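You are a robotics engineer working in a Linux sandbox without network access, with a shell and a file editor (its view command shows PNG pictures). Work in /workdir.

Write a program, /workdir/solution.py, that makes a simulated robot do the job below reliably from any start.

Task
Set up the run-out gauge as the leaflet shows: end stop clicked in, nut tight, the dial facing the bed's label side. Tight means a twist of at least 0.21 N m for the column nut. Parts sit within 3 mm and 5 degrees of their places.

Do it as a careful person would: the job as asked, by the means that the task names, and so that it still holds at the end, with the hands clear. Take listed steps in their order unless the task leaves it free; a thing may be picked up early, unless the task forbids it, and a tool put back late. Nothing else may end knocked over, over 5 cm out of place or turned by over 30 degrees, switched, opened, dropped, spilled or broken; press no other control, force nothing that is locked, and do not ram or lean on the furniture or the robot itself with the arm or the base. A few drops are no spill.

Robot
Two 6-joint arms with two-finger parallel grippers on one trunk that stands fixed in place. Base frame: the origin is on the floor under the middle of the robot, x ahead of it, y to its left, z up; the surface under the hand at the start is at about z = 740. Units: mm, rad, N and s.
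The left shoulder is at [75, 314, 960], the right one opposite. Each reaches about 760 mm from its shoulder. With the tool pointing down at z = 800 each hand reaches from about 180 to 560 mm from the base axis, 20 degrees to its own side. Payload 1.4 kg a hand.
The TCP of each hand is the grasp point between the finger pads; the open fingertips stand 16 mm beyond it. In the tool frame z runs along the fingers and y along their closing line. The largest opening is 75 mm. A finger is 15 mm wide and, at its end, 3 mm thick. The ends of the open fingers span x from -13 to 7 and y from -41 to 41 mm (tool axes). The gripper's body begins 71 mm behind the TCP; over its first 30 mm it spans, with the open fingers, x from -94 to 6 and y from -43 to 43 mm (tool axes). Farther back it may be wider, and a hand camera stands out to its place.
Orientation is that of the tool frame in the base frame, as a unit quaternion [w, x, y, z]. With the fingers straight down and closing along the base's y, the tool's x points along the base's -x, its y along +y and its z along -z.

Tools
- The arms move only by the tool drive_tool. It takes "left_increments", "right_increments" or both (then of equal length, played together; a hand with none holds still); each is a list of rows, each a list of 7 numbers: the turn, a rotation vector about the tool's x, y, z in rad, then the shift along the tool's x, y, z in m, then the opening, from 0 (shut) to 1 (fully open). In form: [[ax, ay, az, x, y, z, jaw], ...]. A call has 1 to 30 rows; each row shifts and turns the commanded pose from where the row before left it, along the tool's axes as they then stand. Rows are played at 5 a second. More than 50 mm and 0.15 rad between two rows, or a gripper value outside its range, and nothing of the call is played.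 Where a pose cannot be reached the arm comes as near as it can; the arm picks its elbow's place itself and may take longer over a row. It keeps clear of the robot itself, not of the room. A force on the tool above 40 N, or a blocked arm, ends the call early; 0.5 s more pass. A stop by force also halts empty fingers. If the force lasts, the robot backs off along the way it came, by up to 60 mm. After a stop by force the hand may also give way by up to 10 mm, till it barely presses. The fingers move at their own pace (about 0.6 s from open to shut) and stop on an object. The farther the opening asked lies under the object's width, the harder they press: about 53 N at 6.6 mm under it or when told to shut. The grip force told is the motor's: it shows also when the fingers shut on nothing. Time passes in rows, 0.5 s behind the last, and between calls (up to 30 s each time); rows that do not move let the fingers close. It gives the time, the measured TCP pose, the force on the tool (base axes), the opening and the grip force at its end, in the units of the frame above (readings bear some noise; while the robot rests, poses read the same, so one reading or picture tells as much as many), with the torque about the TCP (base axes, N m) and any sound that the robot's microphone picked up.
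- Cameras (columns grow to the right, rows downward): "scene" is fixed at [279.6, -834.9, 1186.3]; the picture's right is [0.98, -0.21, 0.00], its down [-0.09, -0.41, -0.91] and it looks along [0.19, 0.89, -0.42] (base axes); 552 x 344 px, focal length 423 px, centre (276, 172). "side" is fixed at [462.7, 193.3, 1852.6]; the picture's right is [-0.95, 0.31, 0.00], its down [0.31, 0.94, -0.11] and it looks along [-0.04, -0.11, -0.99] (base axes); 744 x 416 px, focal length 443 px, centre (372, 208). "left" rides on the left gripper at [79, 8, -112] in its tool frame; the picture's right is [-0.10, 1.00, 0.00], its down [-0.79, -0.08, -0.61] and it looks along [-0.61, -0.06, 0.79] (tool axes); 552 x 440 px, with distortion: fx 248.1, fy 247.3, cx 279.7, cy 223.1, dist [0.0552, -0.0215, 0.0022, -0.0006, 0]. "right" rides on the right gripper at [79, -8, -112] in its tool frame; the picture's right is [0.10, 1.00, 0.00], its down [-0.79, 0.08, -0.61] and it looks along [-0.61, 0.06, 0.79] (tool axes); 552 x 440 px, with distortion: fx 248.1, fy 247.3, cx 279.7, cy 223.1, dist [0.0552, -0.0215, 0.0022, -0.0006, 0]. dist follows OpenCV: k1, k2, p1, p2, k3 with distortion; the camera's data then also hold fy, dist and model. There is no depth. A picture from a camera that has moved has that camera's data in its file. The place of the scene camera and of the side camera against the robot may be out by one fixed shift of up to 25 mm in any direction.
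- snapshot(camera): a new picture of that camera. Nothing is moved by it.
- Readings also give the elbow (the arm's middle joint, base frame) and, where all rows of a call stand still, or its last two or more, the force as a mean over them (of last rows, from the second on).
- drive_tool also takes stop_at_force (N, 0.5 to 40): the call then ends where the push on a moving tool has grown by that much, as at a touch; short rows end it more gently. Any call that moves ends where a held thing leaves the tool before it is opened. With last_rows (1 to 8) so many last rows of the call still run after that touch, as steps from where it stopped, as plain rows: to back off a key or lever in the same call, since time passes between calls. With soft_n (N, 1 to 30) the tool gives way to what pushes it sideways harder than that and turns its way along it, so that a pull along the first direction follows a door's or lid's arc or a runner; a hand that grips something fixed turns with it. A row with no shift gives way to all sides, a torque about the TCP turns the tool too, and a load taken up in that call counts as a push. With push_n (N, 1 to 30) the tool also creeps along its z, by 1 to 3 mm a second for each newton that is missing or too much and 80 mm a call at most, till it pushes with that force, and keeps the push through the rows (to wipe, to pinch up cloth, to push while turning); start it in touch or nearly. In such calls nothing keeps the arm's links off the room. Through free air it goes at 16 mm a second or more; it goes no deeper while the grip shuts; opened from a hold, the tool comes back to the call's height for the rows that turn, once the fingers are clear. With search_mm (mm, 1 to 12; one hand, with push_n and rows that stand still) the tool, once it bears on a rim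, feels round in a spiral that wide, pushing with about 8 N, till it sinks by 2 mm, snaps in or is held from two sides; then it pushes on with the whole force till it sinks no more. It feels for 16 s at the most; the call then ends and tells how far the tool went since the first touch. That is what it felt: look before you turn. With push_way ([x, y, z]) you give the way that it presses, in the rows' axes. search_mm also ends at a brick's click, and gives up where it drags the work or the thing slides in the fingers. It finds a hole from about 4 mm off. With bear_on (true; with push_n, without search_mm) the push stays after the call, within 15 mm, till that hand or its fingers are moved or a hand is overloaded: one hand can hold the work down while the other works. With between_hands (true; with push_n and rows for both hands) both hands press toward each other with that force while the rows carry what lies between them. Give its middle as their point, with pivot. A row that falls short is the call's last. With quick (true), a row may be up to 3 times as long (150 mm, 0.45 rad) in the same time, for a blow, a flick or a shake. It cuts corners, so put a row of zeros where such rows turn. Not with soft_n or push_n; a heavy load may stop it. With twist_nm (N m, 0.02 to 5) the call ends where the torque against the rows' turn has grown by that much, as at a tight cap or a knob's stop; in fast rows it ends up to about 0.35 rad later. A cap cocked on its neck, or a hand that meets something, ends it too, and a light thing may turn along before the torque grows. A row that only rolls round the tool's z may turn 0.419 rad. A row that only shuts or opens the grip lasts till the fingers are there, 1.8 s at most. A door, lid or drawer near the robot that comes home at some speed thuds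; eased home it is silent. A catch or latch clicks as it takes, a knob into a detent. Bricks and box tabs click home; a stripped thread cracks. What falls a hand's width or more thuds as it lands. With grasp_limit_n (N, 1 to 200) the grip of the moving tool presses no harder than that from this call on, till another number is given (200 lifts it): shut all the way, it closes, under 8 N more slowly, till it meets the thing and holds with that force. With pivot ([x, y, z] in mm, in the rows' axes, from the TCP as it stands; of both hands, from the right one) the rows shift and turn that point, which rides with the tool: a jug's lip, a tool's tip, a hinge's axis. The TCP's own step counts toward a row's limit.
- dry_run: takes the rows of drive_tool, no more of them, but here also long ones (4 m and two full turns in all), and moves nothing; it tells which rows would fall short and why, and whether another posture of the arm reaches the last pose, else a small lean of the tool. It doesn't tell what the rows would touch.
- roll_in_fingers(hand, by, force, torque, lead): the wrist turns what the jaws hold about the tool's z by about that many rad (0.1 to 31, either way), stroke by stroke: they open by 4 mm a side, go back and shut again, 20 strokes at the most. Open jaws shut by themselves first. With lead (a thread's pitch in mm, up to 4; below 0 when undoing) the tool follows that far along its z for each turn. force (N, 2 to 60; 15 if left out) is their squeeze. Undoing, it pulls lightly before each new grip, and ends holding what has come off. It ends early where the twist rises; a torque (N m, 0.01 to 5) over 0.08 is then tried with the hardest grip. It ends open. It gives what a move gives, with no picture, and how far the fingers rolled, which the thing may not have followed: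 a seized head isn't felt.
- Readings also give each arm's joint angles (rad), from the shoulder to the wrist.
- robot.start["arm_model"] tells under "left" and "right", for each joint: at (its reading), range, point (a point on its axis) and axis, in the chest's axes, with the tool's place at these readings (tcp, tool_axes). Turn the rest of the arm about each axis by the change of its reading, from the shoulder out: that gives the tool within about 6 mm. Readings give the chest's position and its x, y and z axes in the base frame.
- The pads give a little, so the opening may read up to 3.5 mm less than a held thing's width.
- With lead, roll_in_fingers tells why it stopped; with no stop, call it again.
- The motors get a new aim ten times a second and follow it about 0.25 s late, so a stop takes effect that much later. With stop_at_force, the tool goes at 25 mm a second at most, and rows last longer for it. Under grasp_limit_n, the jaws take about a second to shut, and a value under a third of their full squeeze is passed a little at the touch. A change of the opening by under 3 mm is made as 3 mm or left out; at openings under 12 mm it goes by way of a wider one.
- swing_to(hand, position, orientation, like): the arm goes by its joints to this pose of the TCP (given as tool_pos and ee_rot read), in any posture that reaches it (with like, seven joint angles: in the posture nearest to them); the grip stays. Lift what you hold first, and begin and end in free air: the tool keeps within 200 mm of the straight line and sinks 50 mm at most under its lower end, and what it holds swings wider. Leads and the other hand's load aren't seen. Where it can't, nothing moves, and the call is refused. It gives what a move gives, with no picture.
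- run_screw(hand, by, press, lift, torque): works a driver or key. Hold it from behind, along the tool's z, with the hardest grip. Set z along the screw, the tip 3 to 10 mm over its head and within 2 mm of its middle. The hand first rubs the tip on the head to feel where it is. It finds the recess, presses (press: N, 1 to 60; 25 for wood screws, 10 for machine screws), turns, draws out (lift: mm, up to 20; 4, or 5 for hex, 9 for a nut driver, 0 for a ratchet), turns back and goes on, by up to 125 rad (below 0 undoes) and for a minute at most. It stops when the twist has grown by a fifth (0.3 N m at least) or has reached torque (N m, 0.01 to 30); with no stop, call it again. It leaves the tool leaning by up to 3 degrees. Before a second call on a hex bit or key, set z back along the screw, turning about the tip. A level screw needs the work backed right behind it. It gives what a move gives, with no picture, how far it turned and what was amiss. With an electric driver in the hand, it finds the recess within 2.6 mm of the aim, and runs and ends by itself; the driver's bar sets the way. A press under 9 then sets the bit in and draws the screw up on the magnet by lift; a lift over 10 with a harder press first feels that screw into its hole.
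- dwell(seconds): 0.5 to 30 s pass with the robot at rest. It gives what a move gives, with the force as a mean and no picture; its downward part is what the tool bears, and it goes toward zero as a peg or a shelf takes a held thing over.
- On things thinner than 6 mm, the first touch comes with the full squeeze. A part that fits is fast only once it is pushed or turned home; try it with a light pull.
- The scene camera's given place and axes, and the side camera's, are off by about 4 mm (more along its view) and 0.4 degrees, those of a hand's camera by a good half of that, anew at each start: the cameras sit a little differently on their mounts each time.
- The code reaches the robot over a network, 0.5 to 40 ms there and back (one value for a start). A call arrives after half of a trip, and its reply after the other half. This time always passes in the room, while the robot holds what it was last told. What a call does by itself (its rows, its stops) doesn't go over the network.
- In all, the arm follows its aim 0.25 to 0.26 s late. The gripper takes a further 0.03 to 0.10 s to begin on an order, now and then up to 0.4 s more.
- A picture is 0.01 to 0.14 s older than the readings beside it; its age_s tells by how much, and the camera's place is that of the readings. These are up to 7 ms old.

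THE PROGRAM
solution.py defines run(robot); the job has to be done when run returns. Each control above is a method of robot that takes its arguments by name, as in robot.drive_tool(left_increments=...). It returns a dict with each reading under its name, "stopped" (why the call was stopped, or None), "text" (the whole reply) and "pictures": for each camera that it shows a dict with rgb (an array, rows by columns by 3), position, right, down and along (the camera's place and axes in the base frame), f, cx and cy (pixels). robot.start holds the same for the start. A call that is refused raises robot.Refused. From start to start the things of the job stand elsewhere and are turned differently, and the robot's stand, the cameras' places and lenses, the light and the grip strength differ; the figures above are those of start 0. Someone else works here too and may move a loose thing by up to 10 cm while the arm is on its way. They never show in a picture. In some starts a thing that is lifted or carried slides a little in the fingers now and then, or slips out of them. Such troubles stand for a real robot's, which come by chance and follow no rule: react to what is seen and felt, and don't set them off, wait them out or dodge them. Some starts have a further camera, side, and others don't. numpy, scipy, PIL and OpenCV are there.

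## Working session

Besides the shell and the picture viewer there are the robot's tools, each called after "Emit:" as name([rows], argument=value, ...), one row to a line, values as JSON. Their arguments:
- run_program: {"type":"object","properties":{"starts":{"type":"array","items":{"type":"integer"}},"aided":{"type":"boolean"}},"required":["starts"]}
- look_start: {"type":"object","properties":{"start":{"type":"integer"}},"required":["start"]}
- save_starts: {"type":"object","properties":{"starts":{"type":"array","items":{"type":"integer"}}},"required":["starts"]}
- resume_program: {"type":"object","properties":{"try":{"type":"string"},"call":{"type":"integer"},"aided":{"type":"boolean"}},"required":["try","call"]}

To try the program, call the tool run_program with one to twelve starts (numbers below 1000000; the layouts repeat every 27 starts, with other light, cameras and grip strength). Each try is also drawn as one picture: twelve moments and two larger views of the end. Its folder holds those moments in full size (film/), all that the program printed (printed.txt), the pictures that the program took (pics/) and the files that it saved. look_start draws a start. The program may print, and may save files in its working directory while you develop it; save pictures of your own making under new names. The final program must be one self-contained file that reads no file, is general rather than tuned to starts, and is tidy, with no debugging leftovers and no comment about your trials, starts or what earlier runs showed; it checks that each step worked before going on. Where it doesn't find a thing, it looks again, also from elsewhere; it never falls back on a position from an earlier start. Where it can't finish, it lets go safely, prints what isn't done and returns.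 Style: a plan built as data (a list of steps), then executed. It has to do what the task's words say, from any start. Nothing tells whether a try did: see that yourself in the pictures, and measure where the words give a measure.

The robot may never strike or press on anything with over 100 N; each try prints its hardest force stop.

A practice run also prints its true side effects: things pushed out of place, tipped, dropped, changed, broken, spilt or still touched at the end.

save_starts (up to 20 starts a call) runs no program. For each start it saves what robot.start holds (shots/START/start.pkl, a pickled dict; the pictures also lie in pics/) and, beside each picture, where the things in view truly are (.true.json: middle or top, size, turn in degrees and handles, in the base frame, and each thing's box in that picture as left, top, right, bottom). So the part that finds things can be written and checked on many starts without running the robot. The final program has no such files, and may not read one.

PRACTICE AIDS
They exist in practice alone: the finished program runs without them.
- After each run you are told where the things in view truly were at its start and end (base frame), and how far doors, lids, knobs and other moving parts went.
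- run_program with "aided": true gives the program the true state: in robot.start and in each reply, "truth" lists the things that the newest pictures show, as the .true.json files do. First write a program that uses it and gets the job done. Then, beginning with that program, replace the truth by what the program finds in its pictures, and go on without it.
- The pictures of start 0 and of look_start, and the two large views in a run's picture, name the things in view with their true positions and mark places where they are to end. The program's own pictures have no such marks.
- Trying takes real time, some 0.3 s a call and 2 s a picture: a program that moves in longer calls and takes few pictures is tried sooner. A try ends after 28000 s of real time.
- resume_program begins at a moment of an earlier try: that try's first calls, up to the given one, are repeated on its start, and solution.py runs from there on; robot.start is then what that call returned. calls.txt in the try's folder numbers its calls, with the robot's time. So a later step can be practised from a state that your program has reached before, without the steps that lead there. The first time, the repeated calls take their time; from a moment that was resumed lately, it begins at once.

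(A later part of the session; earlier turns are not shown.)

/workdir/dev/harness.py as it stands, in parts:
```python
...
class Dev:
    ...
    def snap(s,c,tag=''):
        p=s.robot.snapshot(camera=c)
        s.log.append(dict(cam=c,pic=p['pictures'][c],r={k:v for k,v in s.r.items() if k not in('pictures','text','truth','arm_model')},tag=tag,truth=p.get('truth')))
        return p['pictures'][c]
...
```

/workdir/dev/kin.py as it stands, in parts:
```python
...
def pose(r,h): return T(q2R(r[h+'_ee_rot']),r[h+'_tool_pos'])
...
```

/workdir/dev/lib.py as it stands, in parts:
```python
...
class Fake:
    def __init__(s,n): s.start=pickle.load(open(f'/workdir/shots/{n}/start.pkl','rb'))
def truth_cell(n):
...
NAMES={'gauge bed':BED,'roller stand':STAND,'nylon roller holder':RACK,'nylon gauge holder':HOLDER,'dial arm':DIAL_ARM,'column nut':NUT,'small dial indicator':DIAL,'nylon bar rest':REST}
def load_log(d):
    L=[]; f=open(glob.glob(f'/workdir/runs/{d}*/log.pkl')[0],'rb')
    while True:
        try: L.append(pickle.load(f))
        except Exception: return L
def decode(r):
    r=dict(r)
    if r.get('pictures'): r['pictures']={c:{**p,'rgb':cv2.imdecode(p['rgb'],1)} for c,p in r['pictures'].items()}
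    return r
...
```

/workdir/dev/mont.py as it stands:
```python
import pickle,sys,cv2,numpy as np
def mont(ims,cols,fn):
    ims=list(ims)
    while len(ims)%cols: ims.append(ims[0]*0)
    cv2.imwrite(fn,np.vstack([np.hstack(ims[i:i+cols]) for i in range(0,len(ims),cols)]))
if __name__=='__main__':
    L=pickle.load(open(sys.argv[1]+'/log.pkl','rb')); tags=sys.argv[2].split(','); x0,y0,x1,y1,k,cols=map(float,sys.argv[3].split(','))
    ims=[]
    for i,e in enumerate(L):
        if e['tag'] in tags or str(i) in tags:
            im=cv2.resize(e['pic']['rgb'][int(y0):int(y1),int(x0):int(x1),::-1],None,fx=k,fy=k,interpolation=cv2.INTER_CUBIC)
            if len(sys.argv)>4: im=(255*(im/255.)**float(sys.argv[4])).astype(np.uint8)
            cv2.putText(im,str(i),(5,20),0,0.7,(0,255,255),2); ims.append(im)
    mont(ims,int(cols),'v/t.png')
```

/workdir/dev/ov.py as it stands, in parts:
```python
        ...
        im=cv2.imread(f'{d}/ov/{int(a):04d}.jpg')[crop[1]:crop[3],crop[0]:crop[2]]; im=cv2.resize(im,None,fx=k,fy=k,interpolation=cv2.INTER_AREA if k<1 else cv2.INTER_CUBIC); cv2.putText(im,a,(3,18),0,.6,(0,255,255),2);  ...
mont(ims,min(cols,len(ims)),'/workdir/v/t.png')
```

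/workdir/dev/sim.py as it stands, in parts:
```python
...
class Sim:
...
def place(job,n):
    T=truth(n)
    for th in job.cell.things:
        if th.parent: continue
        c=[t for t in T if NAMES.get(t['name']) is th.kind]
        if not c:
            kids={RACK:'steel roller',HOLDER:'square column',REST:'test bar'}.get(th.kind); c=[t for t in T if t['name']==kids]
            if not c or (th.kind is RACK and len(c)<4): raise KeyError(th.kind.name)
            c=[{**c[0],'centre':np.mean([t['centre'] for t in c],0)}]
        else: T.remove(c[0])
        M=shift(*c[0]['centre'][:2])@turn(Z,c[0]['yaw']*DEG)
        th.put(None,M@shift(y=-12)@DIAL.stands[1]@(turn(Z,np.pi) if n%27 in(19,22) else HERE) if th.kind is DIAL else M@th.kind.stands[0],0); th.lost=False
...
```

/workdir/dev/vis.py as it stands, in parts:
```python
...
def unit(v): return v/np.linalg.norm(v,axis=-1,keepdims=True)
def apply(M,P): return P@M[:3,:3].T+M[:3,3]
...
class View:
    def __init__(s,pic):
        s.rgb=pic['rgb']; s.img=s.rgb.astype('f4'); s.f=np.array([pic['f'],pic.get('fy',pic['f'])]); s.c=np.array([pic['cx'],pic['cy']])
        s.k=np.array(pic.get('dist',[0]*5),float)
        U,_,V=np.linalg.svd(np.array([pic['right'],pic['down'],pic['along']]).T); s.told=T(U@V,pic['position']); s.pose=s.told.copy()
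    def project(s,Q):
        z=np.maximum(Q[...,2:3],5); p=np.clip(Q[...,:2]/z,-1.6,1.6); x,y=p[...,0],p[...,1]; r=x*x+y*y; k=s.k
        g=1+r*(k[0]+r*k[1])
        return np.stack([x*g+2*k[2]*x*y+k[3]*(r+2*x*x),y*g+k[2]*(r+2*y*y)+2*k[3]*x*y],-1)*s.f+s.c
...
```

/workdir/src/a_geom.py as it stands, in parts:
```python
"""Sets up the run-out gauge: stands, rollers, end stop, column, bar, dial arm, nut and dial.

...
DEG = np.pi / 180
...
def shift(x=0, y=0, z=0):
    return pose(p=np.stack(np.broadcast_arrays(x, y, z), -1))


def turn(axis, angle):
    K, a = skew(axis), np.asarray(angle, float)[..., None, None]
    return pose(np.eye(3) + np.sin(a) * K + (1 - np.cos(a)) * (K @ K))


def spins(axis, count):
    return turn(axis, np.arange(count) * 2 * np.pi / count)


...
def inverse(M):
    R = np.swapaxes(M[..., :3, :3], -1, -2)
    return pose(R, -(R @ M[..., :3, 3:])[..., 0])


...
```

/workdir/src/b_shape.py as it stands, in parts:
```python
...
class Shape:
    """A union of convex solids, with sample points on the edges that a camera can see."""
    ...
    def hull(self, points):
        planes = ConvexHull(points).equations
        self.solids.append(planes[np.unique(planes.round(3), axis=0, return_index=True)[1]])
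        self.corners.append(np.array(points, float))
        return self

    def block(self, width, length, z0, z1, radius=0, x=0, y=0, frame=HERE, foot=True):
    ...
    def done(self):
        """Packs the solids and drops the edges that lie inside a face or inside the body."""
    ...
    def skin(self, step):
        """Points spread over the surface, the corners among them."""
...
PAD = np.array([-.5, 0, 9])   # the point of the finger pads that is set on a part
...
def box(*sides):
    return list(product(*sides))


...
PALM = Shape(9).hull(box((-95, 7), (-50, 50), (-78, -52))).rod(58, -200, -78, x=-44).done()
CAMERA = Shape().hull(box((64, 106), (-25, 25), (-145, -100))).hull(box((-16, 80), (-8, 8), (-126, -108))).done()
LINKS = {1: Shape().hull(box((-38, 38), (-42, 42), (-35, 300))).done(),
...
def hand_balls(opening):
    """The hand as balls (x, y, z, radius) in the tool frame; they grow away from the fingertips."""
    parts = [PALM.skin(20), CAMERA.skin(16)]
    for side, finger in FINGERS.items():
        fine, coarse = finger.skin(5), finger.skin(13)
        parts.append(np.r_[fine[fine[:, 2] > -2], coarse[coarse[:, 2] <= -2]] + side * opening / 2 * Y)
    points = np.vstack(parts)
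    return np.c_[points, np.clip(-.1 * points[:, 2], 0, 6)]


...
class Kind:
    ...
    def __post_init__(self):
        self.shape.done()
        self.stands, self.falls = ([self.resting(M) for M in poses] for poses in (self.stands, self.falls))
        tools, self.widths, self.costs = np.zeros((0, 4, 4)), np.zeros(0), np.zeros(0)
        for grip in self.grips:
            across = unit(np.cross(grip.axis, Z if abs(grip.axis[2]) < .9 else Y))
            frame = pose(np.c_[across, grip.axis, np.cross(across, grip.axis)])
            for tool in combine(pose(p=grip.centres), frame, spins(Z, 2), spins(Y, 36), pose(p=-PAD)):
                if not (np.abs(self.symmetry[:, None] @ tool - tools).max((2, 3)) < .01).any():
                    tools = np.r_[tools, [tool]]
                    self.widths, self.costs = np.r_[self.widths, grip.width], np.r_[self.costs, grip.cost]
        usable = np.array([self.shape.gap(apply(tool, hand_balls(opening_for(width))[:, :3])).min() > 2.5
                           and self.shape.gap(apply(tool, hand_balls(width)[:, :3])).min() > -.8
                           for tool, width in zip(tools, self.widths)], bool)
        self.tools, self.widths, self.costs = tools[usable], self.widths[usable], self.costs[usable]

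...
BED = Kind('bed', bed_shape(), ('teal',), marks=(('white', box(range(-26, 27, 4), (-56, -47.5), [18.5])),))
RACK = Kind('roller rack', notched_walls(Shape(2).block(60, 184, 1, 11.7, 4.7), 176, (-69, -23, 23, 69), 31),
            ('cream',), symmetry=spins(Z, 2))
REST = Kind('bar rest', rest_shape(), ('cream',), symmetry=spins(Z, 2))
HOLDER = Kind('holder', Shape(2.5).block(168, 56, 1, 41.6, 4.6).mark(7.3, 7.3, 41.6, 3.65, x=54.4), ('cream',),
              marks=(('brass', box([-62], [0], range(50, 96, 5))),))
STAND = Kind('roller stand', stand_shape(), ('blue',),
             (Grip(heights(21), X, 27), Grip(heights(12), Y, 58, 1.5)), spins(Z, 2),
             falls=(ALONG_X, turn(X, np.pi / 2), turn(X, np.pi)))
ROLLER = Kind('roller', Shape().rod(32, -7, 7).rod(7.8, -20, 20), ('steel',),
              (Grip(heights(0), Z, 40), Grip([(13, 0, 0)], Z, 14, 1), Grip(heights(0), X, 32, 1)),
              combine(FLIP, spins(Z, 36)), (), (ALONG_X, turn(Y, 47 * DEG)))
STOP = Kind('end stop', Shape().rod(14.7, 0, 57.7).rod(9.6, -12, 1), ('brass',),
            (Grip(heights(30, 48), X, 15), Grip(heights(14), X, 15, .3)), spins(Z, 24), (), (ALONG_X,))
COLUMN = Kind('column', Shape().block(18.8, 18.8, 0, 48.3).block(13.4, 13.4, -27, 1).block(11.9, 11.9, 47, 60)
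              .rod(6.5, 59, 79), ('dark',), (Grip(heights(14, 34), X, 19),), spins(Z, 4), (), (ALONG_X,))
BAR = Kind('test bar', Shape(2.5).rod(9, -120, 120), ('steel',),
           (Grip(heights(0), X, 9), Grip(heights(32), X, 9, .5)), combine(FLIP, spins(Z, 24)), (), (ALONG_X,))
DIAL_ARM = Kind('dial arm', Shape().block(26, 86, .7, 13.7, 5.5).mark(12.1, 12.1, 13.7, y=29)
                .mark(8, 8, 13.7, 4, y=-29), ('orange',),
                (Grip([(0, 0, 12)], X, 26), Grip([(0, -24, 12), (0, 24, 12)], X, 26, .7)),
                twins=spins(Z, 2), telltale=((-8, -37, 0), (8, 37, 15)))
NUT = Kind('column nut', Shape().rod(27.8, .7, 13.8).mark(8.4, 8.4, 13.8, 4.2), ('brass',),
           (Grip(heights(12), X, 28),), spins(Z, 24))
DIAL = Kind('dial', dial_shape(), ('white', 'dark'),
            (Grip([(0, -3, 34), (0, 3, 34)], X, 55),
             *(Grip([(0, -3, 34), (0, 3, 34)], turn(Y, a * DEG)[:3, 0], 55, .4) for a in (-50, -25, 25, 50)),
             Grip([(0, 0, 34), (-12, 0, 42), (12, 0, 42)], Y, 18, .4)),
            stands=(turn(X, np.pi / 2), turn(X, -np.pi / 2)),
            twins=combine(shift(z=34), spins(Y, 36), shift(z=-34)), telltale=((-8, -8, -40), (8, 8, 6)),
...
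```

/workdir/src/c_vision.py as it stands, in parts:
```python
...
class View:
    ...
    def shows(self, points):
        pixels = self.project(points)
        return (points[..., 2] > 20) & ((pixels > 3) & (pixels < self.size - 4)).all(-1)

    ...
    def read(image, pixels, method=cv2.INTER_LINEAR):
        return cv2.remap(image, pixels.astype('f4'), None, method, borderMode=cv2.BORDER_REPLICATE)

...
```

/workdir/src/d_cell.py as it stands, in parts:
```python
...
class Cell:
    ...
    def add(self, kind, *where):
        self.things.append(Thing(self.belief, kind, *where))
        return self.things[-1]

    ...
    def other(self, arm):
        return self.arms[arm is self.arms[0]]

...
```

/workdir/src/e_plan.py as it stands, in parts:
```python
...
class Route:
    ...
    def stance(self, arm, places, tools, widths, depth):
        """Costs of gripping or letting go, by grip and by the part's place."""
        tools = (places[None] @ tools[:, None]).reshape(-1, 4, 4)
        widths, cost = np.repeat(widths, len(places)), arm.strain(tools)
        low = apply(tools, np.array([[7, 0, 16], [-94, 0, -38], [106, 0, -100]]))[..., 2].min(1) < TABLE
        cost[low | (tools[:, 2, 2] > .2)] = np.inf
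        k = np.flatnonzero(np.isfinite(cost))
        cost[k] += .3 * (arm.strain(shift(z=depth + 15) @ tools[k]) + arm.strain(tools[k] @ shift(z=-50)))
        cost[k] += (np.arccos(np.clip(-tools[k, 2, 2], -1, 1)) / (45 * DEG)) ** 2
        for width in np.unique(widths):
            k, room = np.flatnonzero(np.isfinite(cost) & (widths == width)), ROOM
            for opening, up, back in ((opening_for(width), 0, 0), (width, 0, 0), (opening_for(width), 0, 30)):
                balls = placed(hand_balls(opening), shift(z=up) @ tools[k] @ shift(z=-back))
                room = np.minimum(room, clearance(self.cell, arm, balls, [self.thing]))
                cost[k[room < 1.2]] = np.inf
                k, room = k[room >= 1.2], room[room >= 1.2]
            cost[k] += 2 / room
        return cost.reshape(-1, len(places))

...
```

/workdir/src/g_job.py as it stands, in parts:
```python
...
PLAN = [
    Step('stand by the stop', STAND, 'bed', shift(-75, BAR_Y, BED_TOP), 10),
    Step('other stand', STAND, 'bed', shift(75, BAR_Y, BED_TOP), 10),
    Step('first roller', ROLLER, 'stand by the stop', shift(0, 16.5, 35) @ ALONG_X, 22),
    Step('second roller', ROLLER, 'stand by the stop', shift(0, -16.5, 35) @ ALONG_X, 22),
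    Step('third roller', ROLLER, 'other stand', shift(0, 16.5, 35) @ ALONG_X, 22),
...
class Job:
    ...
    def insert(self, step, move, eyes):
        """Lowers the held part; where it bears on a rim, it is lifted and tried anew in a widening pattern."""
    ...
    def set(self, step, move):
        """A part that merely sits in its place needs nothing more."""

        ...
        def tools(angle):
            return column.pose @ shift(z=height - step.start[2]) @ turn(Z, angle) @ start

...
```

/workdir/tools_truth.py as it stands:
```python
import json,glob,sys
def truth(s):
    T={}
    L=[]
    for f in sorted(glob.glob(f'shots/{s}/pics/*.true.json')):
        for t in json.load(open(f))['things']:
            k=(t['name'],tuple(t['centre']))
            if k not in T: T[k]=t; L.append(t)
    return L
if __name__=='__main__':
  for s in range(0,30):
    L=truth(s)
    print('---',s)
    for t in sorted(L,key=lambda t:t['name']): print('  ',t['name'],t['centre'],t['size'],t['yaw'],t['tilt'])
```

```bash
cd /workdir && cat > dev/l1.py <<'E'
exec(open('/workdir/dev/lib.py').read())
for n in range(27):
    T=truth(n); s=''
    for nm,c in (('gauge bed','B'),('dial arm','A'),('small dial indicator','D'),('column nut','N'),('roller stand','S'),('nylon roller holder','R'),('nylon gauge holder','H'),('nylon bar rest','T')):
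        for t in T:
            if t['name']==nm:
                x,y=t['centre'][:2]; d=min(np.hypot(x-60,y-s_*300) for s_ in (1,-1))
                s+=' %s(%d,%d,%d|%d)'%(c,x,y,t['yaw'],d)
    print(n,s)
E
python dev/l1.py
```

```text
0  B(497,118,91|473) A(453,-106,96|438) D(526,-355,144|469) N(465,-266,81|406) S(622,320,-115|562) S(556,424,101|511) R(441,327,-92|381) H(660,-135,-96|622) T(355,86,-76|364)
1  B(492,10,-75|520) A(501,-282,-20|441) D(653,-210,13|599) N(418,-306,24|358) S(367,344,126|310) S(575,335,-137|516) R(519,223,-93|465) H(576,-323,-87|516) T(331,-70,-62|355)
2  B(507,-101,-91|489) A(416,-372,-140|363) D(626,-157,-171|583) N(383,-207,2|336) S(591,257,142|532) S(434,323,-45|374) H(531,-400,-90|481) T(371,34,-83|409)
3  B(443,79,-81|442) A(354,-113,-175|348) D(416,-209,-116|367) N(300,-125,82|297) S(481,448,-8|446) S(293,236,-113|241) R(480,293,-81|420) H(546,-205,-70|495) T(306,61,-85|342)
4  B(553,86,-72|537) A(413,-101,-58|405) D(631,-327,-89|571) N(442,-199,-163|395) S(365,334,-77|306) S(379,433,5|345)
5  B(531,152,79|493) A(624,-321,-148|564) D(344,-226,-70|293) N(350,1,90|416) S(313,351,-97|258) S(450,513,19|444) R(491,402,-85|442) H(487,-151,-113|452) T(350,162,-74|321)
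6  B(458,-13,-96|490) A(475,-269,162|416) D(605,-150,90|565) N(673,-337,20|614) S(499,334,59|440) S(414,320,97|354)
7  B(504,-32,-100|518) A(430,-247,-92|373) D(448,-350,152|391) N(314,-293,163|254) S(422,200,173|375) S(418,276,-54|358) R(582,277,-59|522) T(352,-23,-98|402)
8  B(494,68,-78|492) A(413,-288,-173|353) D(541,-182,-76|495) N(586,-363,-84|529) S(370,426,21|334) S(553,383,-20|499)
9  B(552,40,-94|556) A(434,-162,-33|398) D(682,-179,-7|633) N(334,-333,41|275) S(433,434,142|396) S(436,189,156|392) R(551,286,-102|491) H(565,-299,-106|505) T(412,23,-110|447)
10  B(471,3,-83|507) A(608,-181,-172|560) D(327,-328,-97|268) N(437,-248,75|380) S(343,291,-88|283) S(413,413,122|370) R(492,228,-113|437) H(510,-325,-92|450) T(312,-52,-92|353)
11  B(452,56,-94|461) A(420,-349,-118|363) D(598,-36,-95|599) N(652,-247,-120|594) S(355,271,-82|296) S(376,364,12|322) H(473,-209,-101|422) T(303,-23,-121|368)
12  B(552,131,-76|520) A(394,-254,-174|337) D(433,-100,-75|423) N(473,-311,-78|413) S(363,336,-25|305) S(391,448,135|362) R(517,357,-83|460) H(606,-167,-63|561) T(417,82,-77|418)
13  B(482,115,-85|460) A(688,-244,-144|630) D(332,-192,158|292) N(531,-179,-105|486) S(303,260,-29|246) S(259,398,82|221) R(469,340,-90|410) T(322,86,-94|338)
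14  B(535,-55,-124|534) A(533,-310,19|473) D(476,-414,-111|431) N(444,-244,-89|388) S(580,251,-61|522) S(353,186,92|314) R(550,148,-94|513) H(621,-383,-103|567) T(340,-119,-86|333)
15  B(478,41,-84|491) A(732,-283,-174|672) D(524,-187,-176|477) N(352,-116,-85|345) S(380,262,101|322) S(688,301,76|628) R(528,261,-88|469) T(342,43,-104|381)
16  B(444,53,-105|456) A(337,-193,20|296) D(451,-197,173|404) N(391,-362,41|336) S(357,464,-107|339) S(301,185,152|267) T(281,17,-86|359)
17  B(446,-41,-96|464) A(601,12,-179|612) D(595,-359,-163|538) N(258,-271,51|200) S(593,217,8|539) S(468,306,168|408) R(406,216,-86|356) H(479,-322,-89|419) T(331,-25,-96|386)
18  B(484,40,-68|497) A(668,-209,146|614) D(466,-248,-140|409) N(325,-156,-110|301) S(351,255,-123|294) S(351,332,80|292)
19  B(435,-2,-79|478) A(238,-209,-7|199) D(330,-431,-27|300) N(263,-370,-176|214) S(283,239,-16|231) S(467,349,118|409) R(469,228,-87|415) H(456,-315,-121|396) T(294,-22,-86|363)
20  B(477,39,-82|491) A(360,-308,120|300) D(371,-203,47|325) N(636,-88,7|613) S(379,280,119|319) S(380,410,43|338) R(556,323,-65|496) H(557,-231,-102|501) T(350,80,-96|364)
21  B(490,128,-83|463) A(351,-70,-75|370) D(323,-228,34|272) N(520,-144,-150|485) S(302,354,27|247) S(435,458,-31|406) R(471,338,-89|412) H(608,-116,-86|578) T(350,147,-96|327)
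22  B(517,-33,-88|529) A(399,-270,-122|340) D(553,-254,72|495) N(516,-340,88|457) S(394,308,-170|334) S(503,365,-64|447)
23  B(378,225,80|326) A(327,-75,-33|349) D(471,-55,167|478) N(269,5,121|361) S(302,537,69|338) S(209,509,-156|256) R(346,445,-87|320) H(523,-89,-82|508) T(209,252,-95|156)
24  B(518,18,-107|537) A(340,-279,-24|280) D(499,-376,141|445) N(412,-184,3|370) S(377,327,128|318) S(511,367,170|455)
25  B(478,58,-107|482) A(278,-323,-90|219) D(431,-197,152|385) N(349,-172,17|316) S(363,342,163|305) S(297,349,-151|242) R(511,284,-115|451) H(563,-224,-91|508) T(332,84,-101|347)
26  B(426,-19,-105|461) A(436,-279,-154|376) D(336,-340,-21|278) N(353,-245,-7|298) S(480,316,-151|420) S(395,272,113|336) T(263,15,-85|349)
```

```bash
cd /workdir && cat > dev/top.py <<'E'
import sys; A=sys.argv[1:]; sys.argv=sys.argv[:1]; __name__='x'
exec(open('/workdir/dev/sim.py').read())
def top(cell,label='',k=.42,extra=()):
    im=np.full((int(760*k),int(1300*k),3),255,np.uint8)
    P=lambda p: np.c_[(650-p[:,1])*k,(880-p[:,0])*k].astype('i4')
    for s in (1,-1):
        for r in (485,600,690): cv2.circle(im,tuple(map(int,P(np.array([[60,300*s]]))[0])),int(r*k),(220,220,220),1)
    for t in extra:
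        M=shift(*t['centre'][:2])@turn(Z,t['yaw']*DEG); w,l=t['size'][:2]
        cv2.polylines(im,[P(apply(M,np.array([[w,l,0],[w,-l,0],[-w,-l,0],[-w,l,0]])/2))],True,(0,0,255),1)
    for t in cell.things:
        for c in t.shape.corners: cv2.polylines(im,[cv2.convexHull(P(apply(t.pose,c)))],True,(0,0,0),1)
    cv2.putText(im,str(label),(3,18),0,.6,(255,0,0),2); return im
ims=[]
for n in map(int,A):
    job=Job(Sim(n)); place(job,n)
    ims.append(top(job.cell,n,extra=[t for t in truth(n) if t['name'] not in NAMES and t['name'] not in('steel roller','square column','test bar','end stop')]))
mont(ims,3,'/workdir/v/t.png')
E
OMP_NUM_THREADS=1 python dev/top.py 1 2 6 9 10 13 15 17 18 11 20 5; python - <<'E'
import pickle
s=pickle.load(open('/workdir/shots/3/start.pkl','rb'))
print(s['arm_model']['right']['range'])
E
```

```text
[[-2.58309, 3.01942], [-1.53589, 2.05949], [0.0, 0.0], [0.03491, 3.05433], [-1.53589, 1.53589], [0.03491, 3.10669], [-2.05949, 2.05949]]
```

View /workdir/v/t.png

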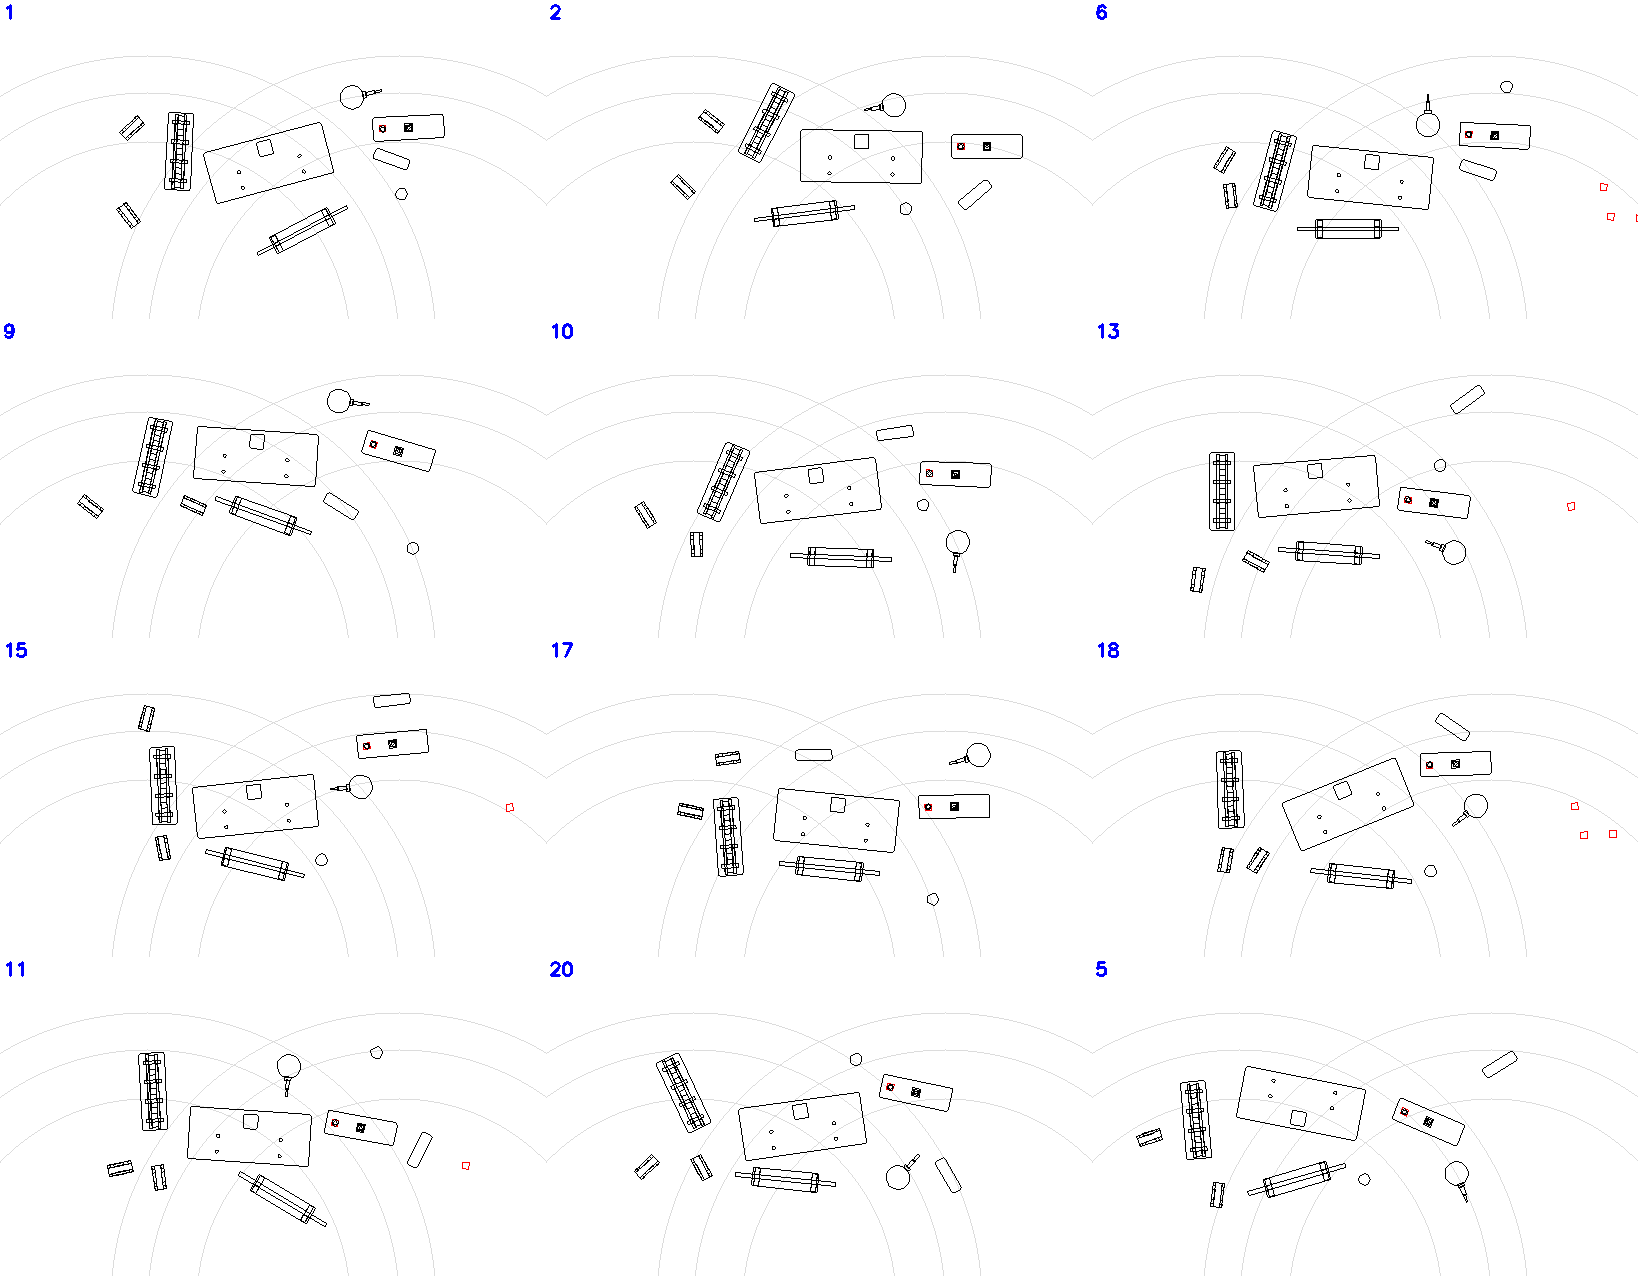

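```bash
cd /workdir && cat > /tmp/m.py <<'E'
import cv2,glob,sys,pickle,numpy as np,os
sys.path.insert(0,'dev'); from mont import mont
ims=[]; seen=set()
for n in range(40):
    s=pickle.load(open(f'shots/{n}/start.pkl','rb'))
    if 'side' not in s['pictures'] or n%27 in seen: continue
    seen.add(n%27); p=s['pictures']['side']; k=.27
    u,v=np.meshgrid(np.arange(int(1500*k)),np.arange(int(850*k))); P=np.stack([1000-v/k,750-u/k,np.full(u.shape,745.)],-1)-p['position']
    Q=P@np.array([p['right'],p['down'],p['along']]).T
    im=cv2.remap(p['rgb'][...,::-1].copy(),(Q[...,0]/Q[...,2]*p['f']+p['cx']).astype('f4'),(Q[...,1]/Q[...,2]*p['f']+p['cy']).astype('f4'),cv2.INTER_AREA)
    cv2.rectangle(im,(int((750-480)*k),int((1000-600)*k)),(int((750+400)*k),int(850*k)),(0,255,0),1)
    cv2.putText(im,str(n%27),(3,18),0,.6,(0,255,255),2); ims.append(im)
print(sorted(seen)); mont(ims,4,'v/t.png')
E
python /tmp/m.py
```

```text
[0, 1, 2, 3, 4, 5, 6, 7, 8, 9, 10, 11, 12, 13, 14, 15, 16, 17, 18, 19, 20, 21, 22, 23, 24, 25, 26]
```

View /workdir/v/t.png

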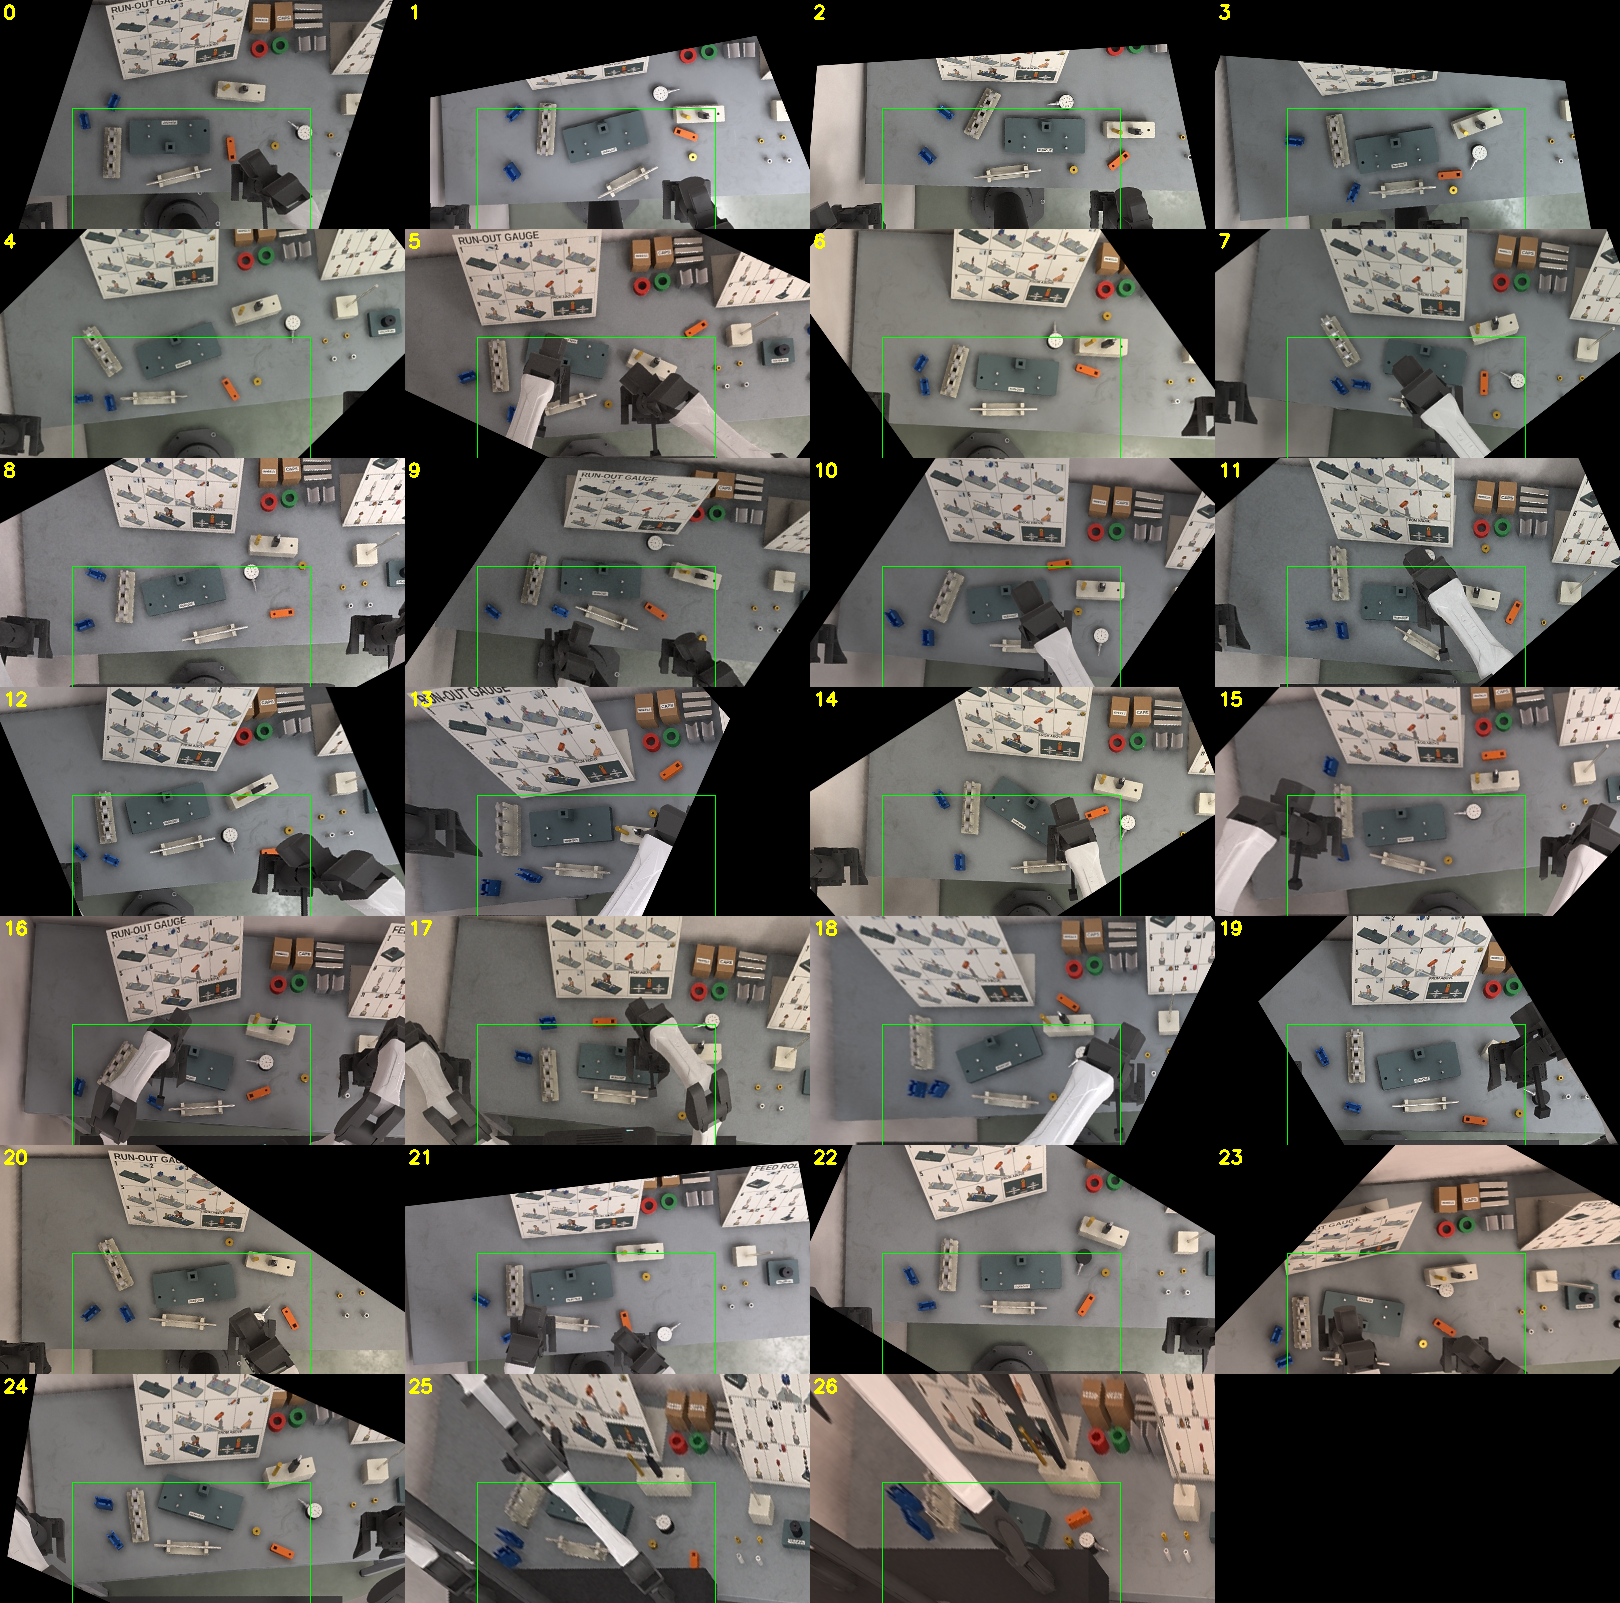

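```bash
cd /workdir && cat > dev/st.py <<'E'
# offline access to saved states
exec(open('/workdir/dev/lib.py').read())
KINDS=[BED,RACK,REST,HOLDER,STAND,ROLLER,STOP,COLUMN,BAR,DIAL_ARM,NUT,DIAL]
class Un(pickle.Unpickler):
    def persistent_load(s,i):
        if i=='robot': return None
        if i[0]=='P': return [p for p in PLAN if p.name==i[1:]][0]
        k=[k for k in KINDS if k.name==i[1:]][0]
        return k if i[0]=='K' else k.shape
    def find_class(s,m,n): return globals()[n] if m=='solmod' else super().find_class(m,n)
def state(run,tag): return Un(open(glob.glob(f'/workdir/runs/{run}*/state_{tag}.pkl')[0],'rb')).load()
E
cat > /tmp/c.py <<'E'
exec(open('/workdir/dev/st.py').read())
C=[]
for run,tag in (('019',5),('021',10),('023',None)):
    job=state('021',10); cell=job.cell; L=load_log(run)
    for i,(name,kw,r) in enumerate(L):
        if name!='snapshot':
            for a in cell.arms: a.read(r)
        else:
            a=[a for a in cell.arms if a.name==kw['camera']][0]; o=cell.other(a); M=inverse(a.camera.pose)@o.pose; Q=apply(M,o.camera.local[None,:3,3])
            v=View({**r['pictures'][a.name],'rgb':np.zeros((440,552,3))})
            if v.shows(Q)[0]: C.append((np.linalg.norm(Q),run,i,M,r,a.name,o.camera.local))
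C.sort(key=lambda c:c[0]); ims=[]; dirs=[]
for d,run,i,M,r,h,cam in C:
    e=unit(inverse(M)[:3,3]-cam[:3,3])
    if any(e@x>.97 for x in dirs): continue
    dirs.append(e); v=View(decode(r)['pictures'][h]); c=v.project(apply(M,cam[None,:3,3]))[0]; w=248*60/d; k=200/w
    A=np.array([[k,0,200-k*c[0]],[0,k,200-k*c[1]]]); im=cv2.warpAffine((255*(v.image/255)**.55).astype('u1')[...,::-1].copy(),A,(400,400),flags=cv2.INTER_CUBIC)
    for cs in CAMERA.corners: cv2.polylines(im,[cv2.convexHull((v.project(apply(M,cs))*k+A[:,2]).astype('i4'))],True,(0,255,0),1)
    cv2.polylines(im,[cv2.convexHull((v.project(apply(M@cam,np.array(box((-15,15),(-15,15),(-20,0)),float)))*k+A[:,2]).astype('i4'))],True,(0,255,255),1)
    cv2.circle(im,(200,200),2,(0,0,255),-1); cv2.putText(im,'%s %d %s'%(run,d,e),(3,15),0,.5,(0,255,255),1); ims.append(im)
    if len(ims)==6: break
mont(ims,3,'/workdir/v/t.png')
E
OMP_NUM_THREADS=1 python /tmp/c.py
```

```text
(no output)
```

View /workdir/v/t.png

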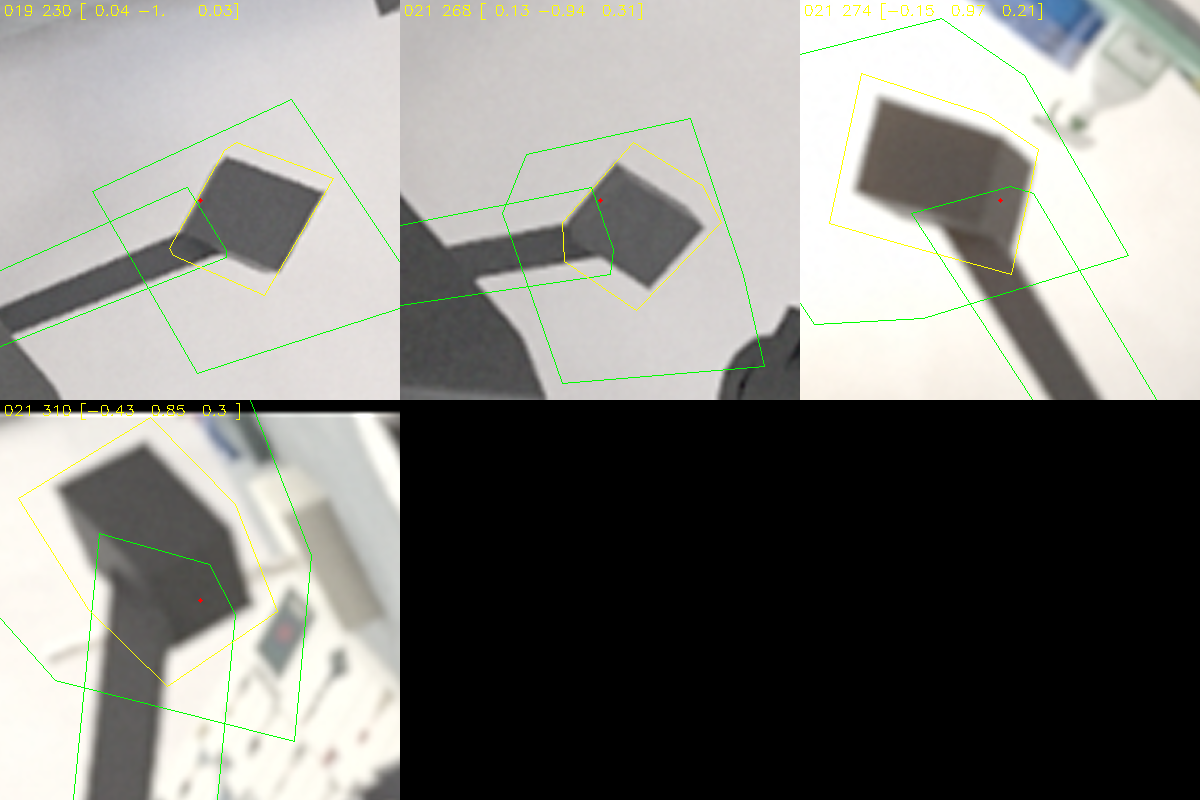

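```bash
cd /workdir && python - <<'E'
import re
p='src/b_shape.py'; s=open(p).read()
s=s.replace("""CAMERA = Shape().hull(box((64, 106), (-25, 25), (-145, -100))).hull(box((-16, 80), (-8, 8), (-126, -108))).done()""",
"""CAMERA = Shape().block(25, 42, -21, 0, frame=shift(79, 0, -112) @ turn(Y, -37.5 * DEG)).hull(
    box((-16, 80), (-12, 12), (-126, -110))).done()""")
s=s.replace("np.clip(-.1 * points[:, 2], 0, 6)","np.clip(-.1 * points[:, 2], 0, 4)")
s=s.replace("CAMERA.skin(16)","CAMERA.skin(12)")
s=s.replace("spins(Z, 2), spins(Y, 36), pose(p=-PAD))","spins(Z, 2), spins(Y, 48), pose(p=-PAD))")
s=s.replace("for a in (-50, -25, 25, 50))","for a in (-60, -40, -20, 20, 40, 60))")
open(p,'w').write(s)
p='src/e_plan.py'; s=open(p).read()
s=s.replace("[106, 0, -100]","[89, 0, -104]")
open(p,'w').write(s)
E
cat > /tmp/k.py <<'E'
import time; t0=time.time()
exec(open('/workdir/dev/lib.py').read())
print('import',time.time()-t0)
for k in (STAND,ROLLER,STOP,COLUMN,BAR,DIAL_ARM,NUT,DIAL): print(k.name,len(k.tools),len(k.symmetry),np.unique(k.widths,return_counts=True))
print(len(hand_balls(40)))
print(np.unique(np.round(np.arctan2(DIAL.tools[:,2,1],DIAL.tools[:,0,1])/DEG)%180,return_counts=True))
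E
OMP_NUM_THREADS=1 python /tmp/k.py; (OMP_NUM_THREADS=1 python dev/sim.py 1 2 6 9 10 21 22 23 > /tmp/a.txt 2>&1 &  OMP_NUM_THREADS=1 python dev/sim.py 13 15 17 18 24 25 26 > /tmp/b.txt 2>&1; wait); cat /tmp/a.txt /tmp/b.txt
```

```text
import 0.7638547420501709
roller stand 96 2 (array([27., 58.]), array([48, 48]))
roller 31 72 (array([14., 32., 40.]), array([ 3, 24,  4]))
end stop 142 24 (array([15.]), array([142]))
column 93 4 (array([19.]), array([93]))
test bar 46 48 (array([9.]), array([46]))
dial arm 278 1 (array([26.]), array([278]))
column nut 48 24 (array([28.]), array([48]))
dial 1310 1 (array([18., 55.]), array([ 284, 1026]))
488
(array([  0.,  20.,  40.,  60., 120., 140., 160.]), array([474, 186, 156,  76,  76, 156, 186]))
1 dial: no hand can grip the dial ['fetch'] calls 289 robot 613s real 14s
2 ok calls 333 robot 715s real 16s
6 ok calls 320 robot 683s real 16s
9 nut: no free way for the left hand ['fit', 'hover', 'travel'] calls 201 robot 410s real 7s
10 dial arm: no hand can grip the dial arm ['fetch'] calls 173 robot 342s real 8s
21 ok calls 295 robot 659s real 8s
22 ok calls 322 robot 679s real 13s
23 column: no free way for the right hand ['fit', 'hover', 'travel'] calls 140 robot 285s real 5s
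13 dial arm: no hand can grip the dial arm ['fetch'] calls 174 robot 355s real 7s
15 dial arm: no hand can grip the dial arm ['fetch'] calls 174 robot 346s real 7s
17 dial arm: no hand can grip the dial arm ['fetch'] calls 173 robot 344s real 8s
18 dial arm: no hand can grip the dial arm ['fetch'] calls 173 robot 350s real 7s
24 ok calls 311 robot 667s real 9s
25 ok calls 312 robot 667s real 10s
26 ok calls 287 robot 624s real 9s
```

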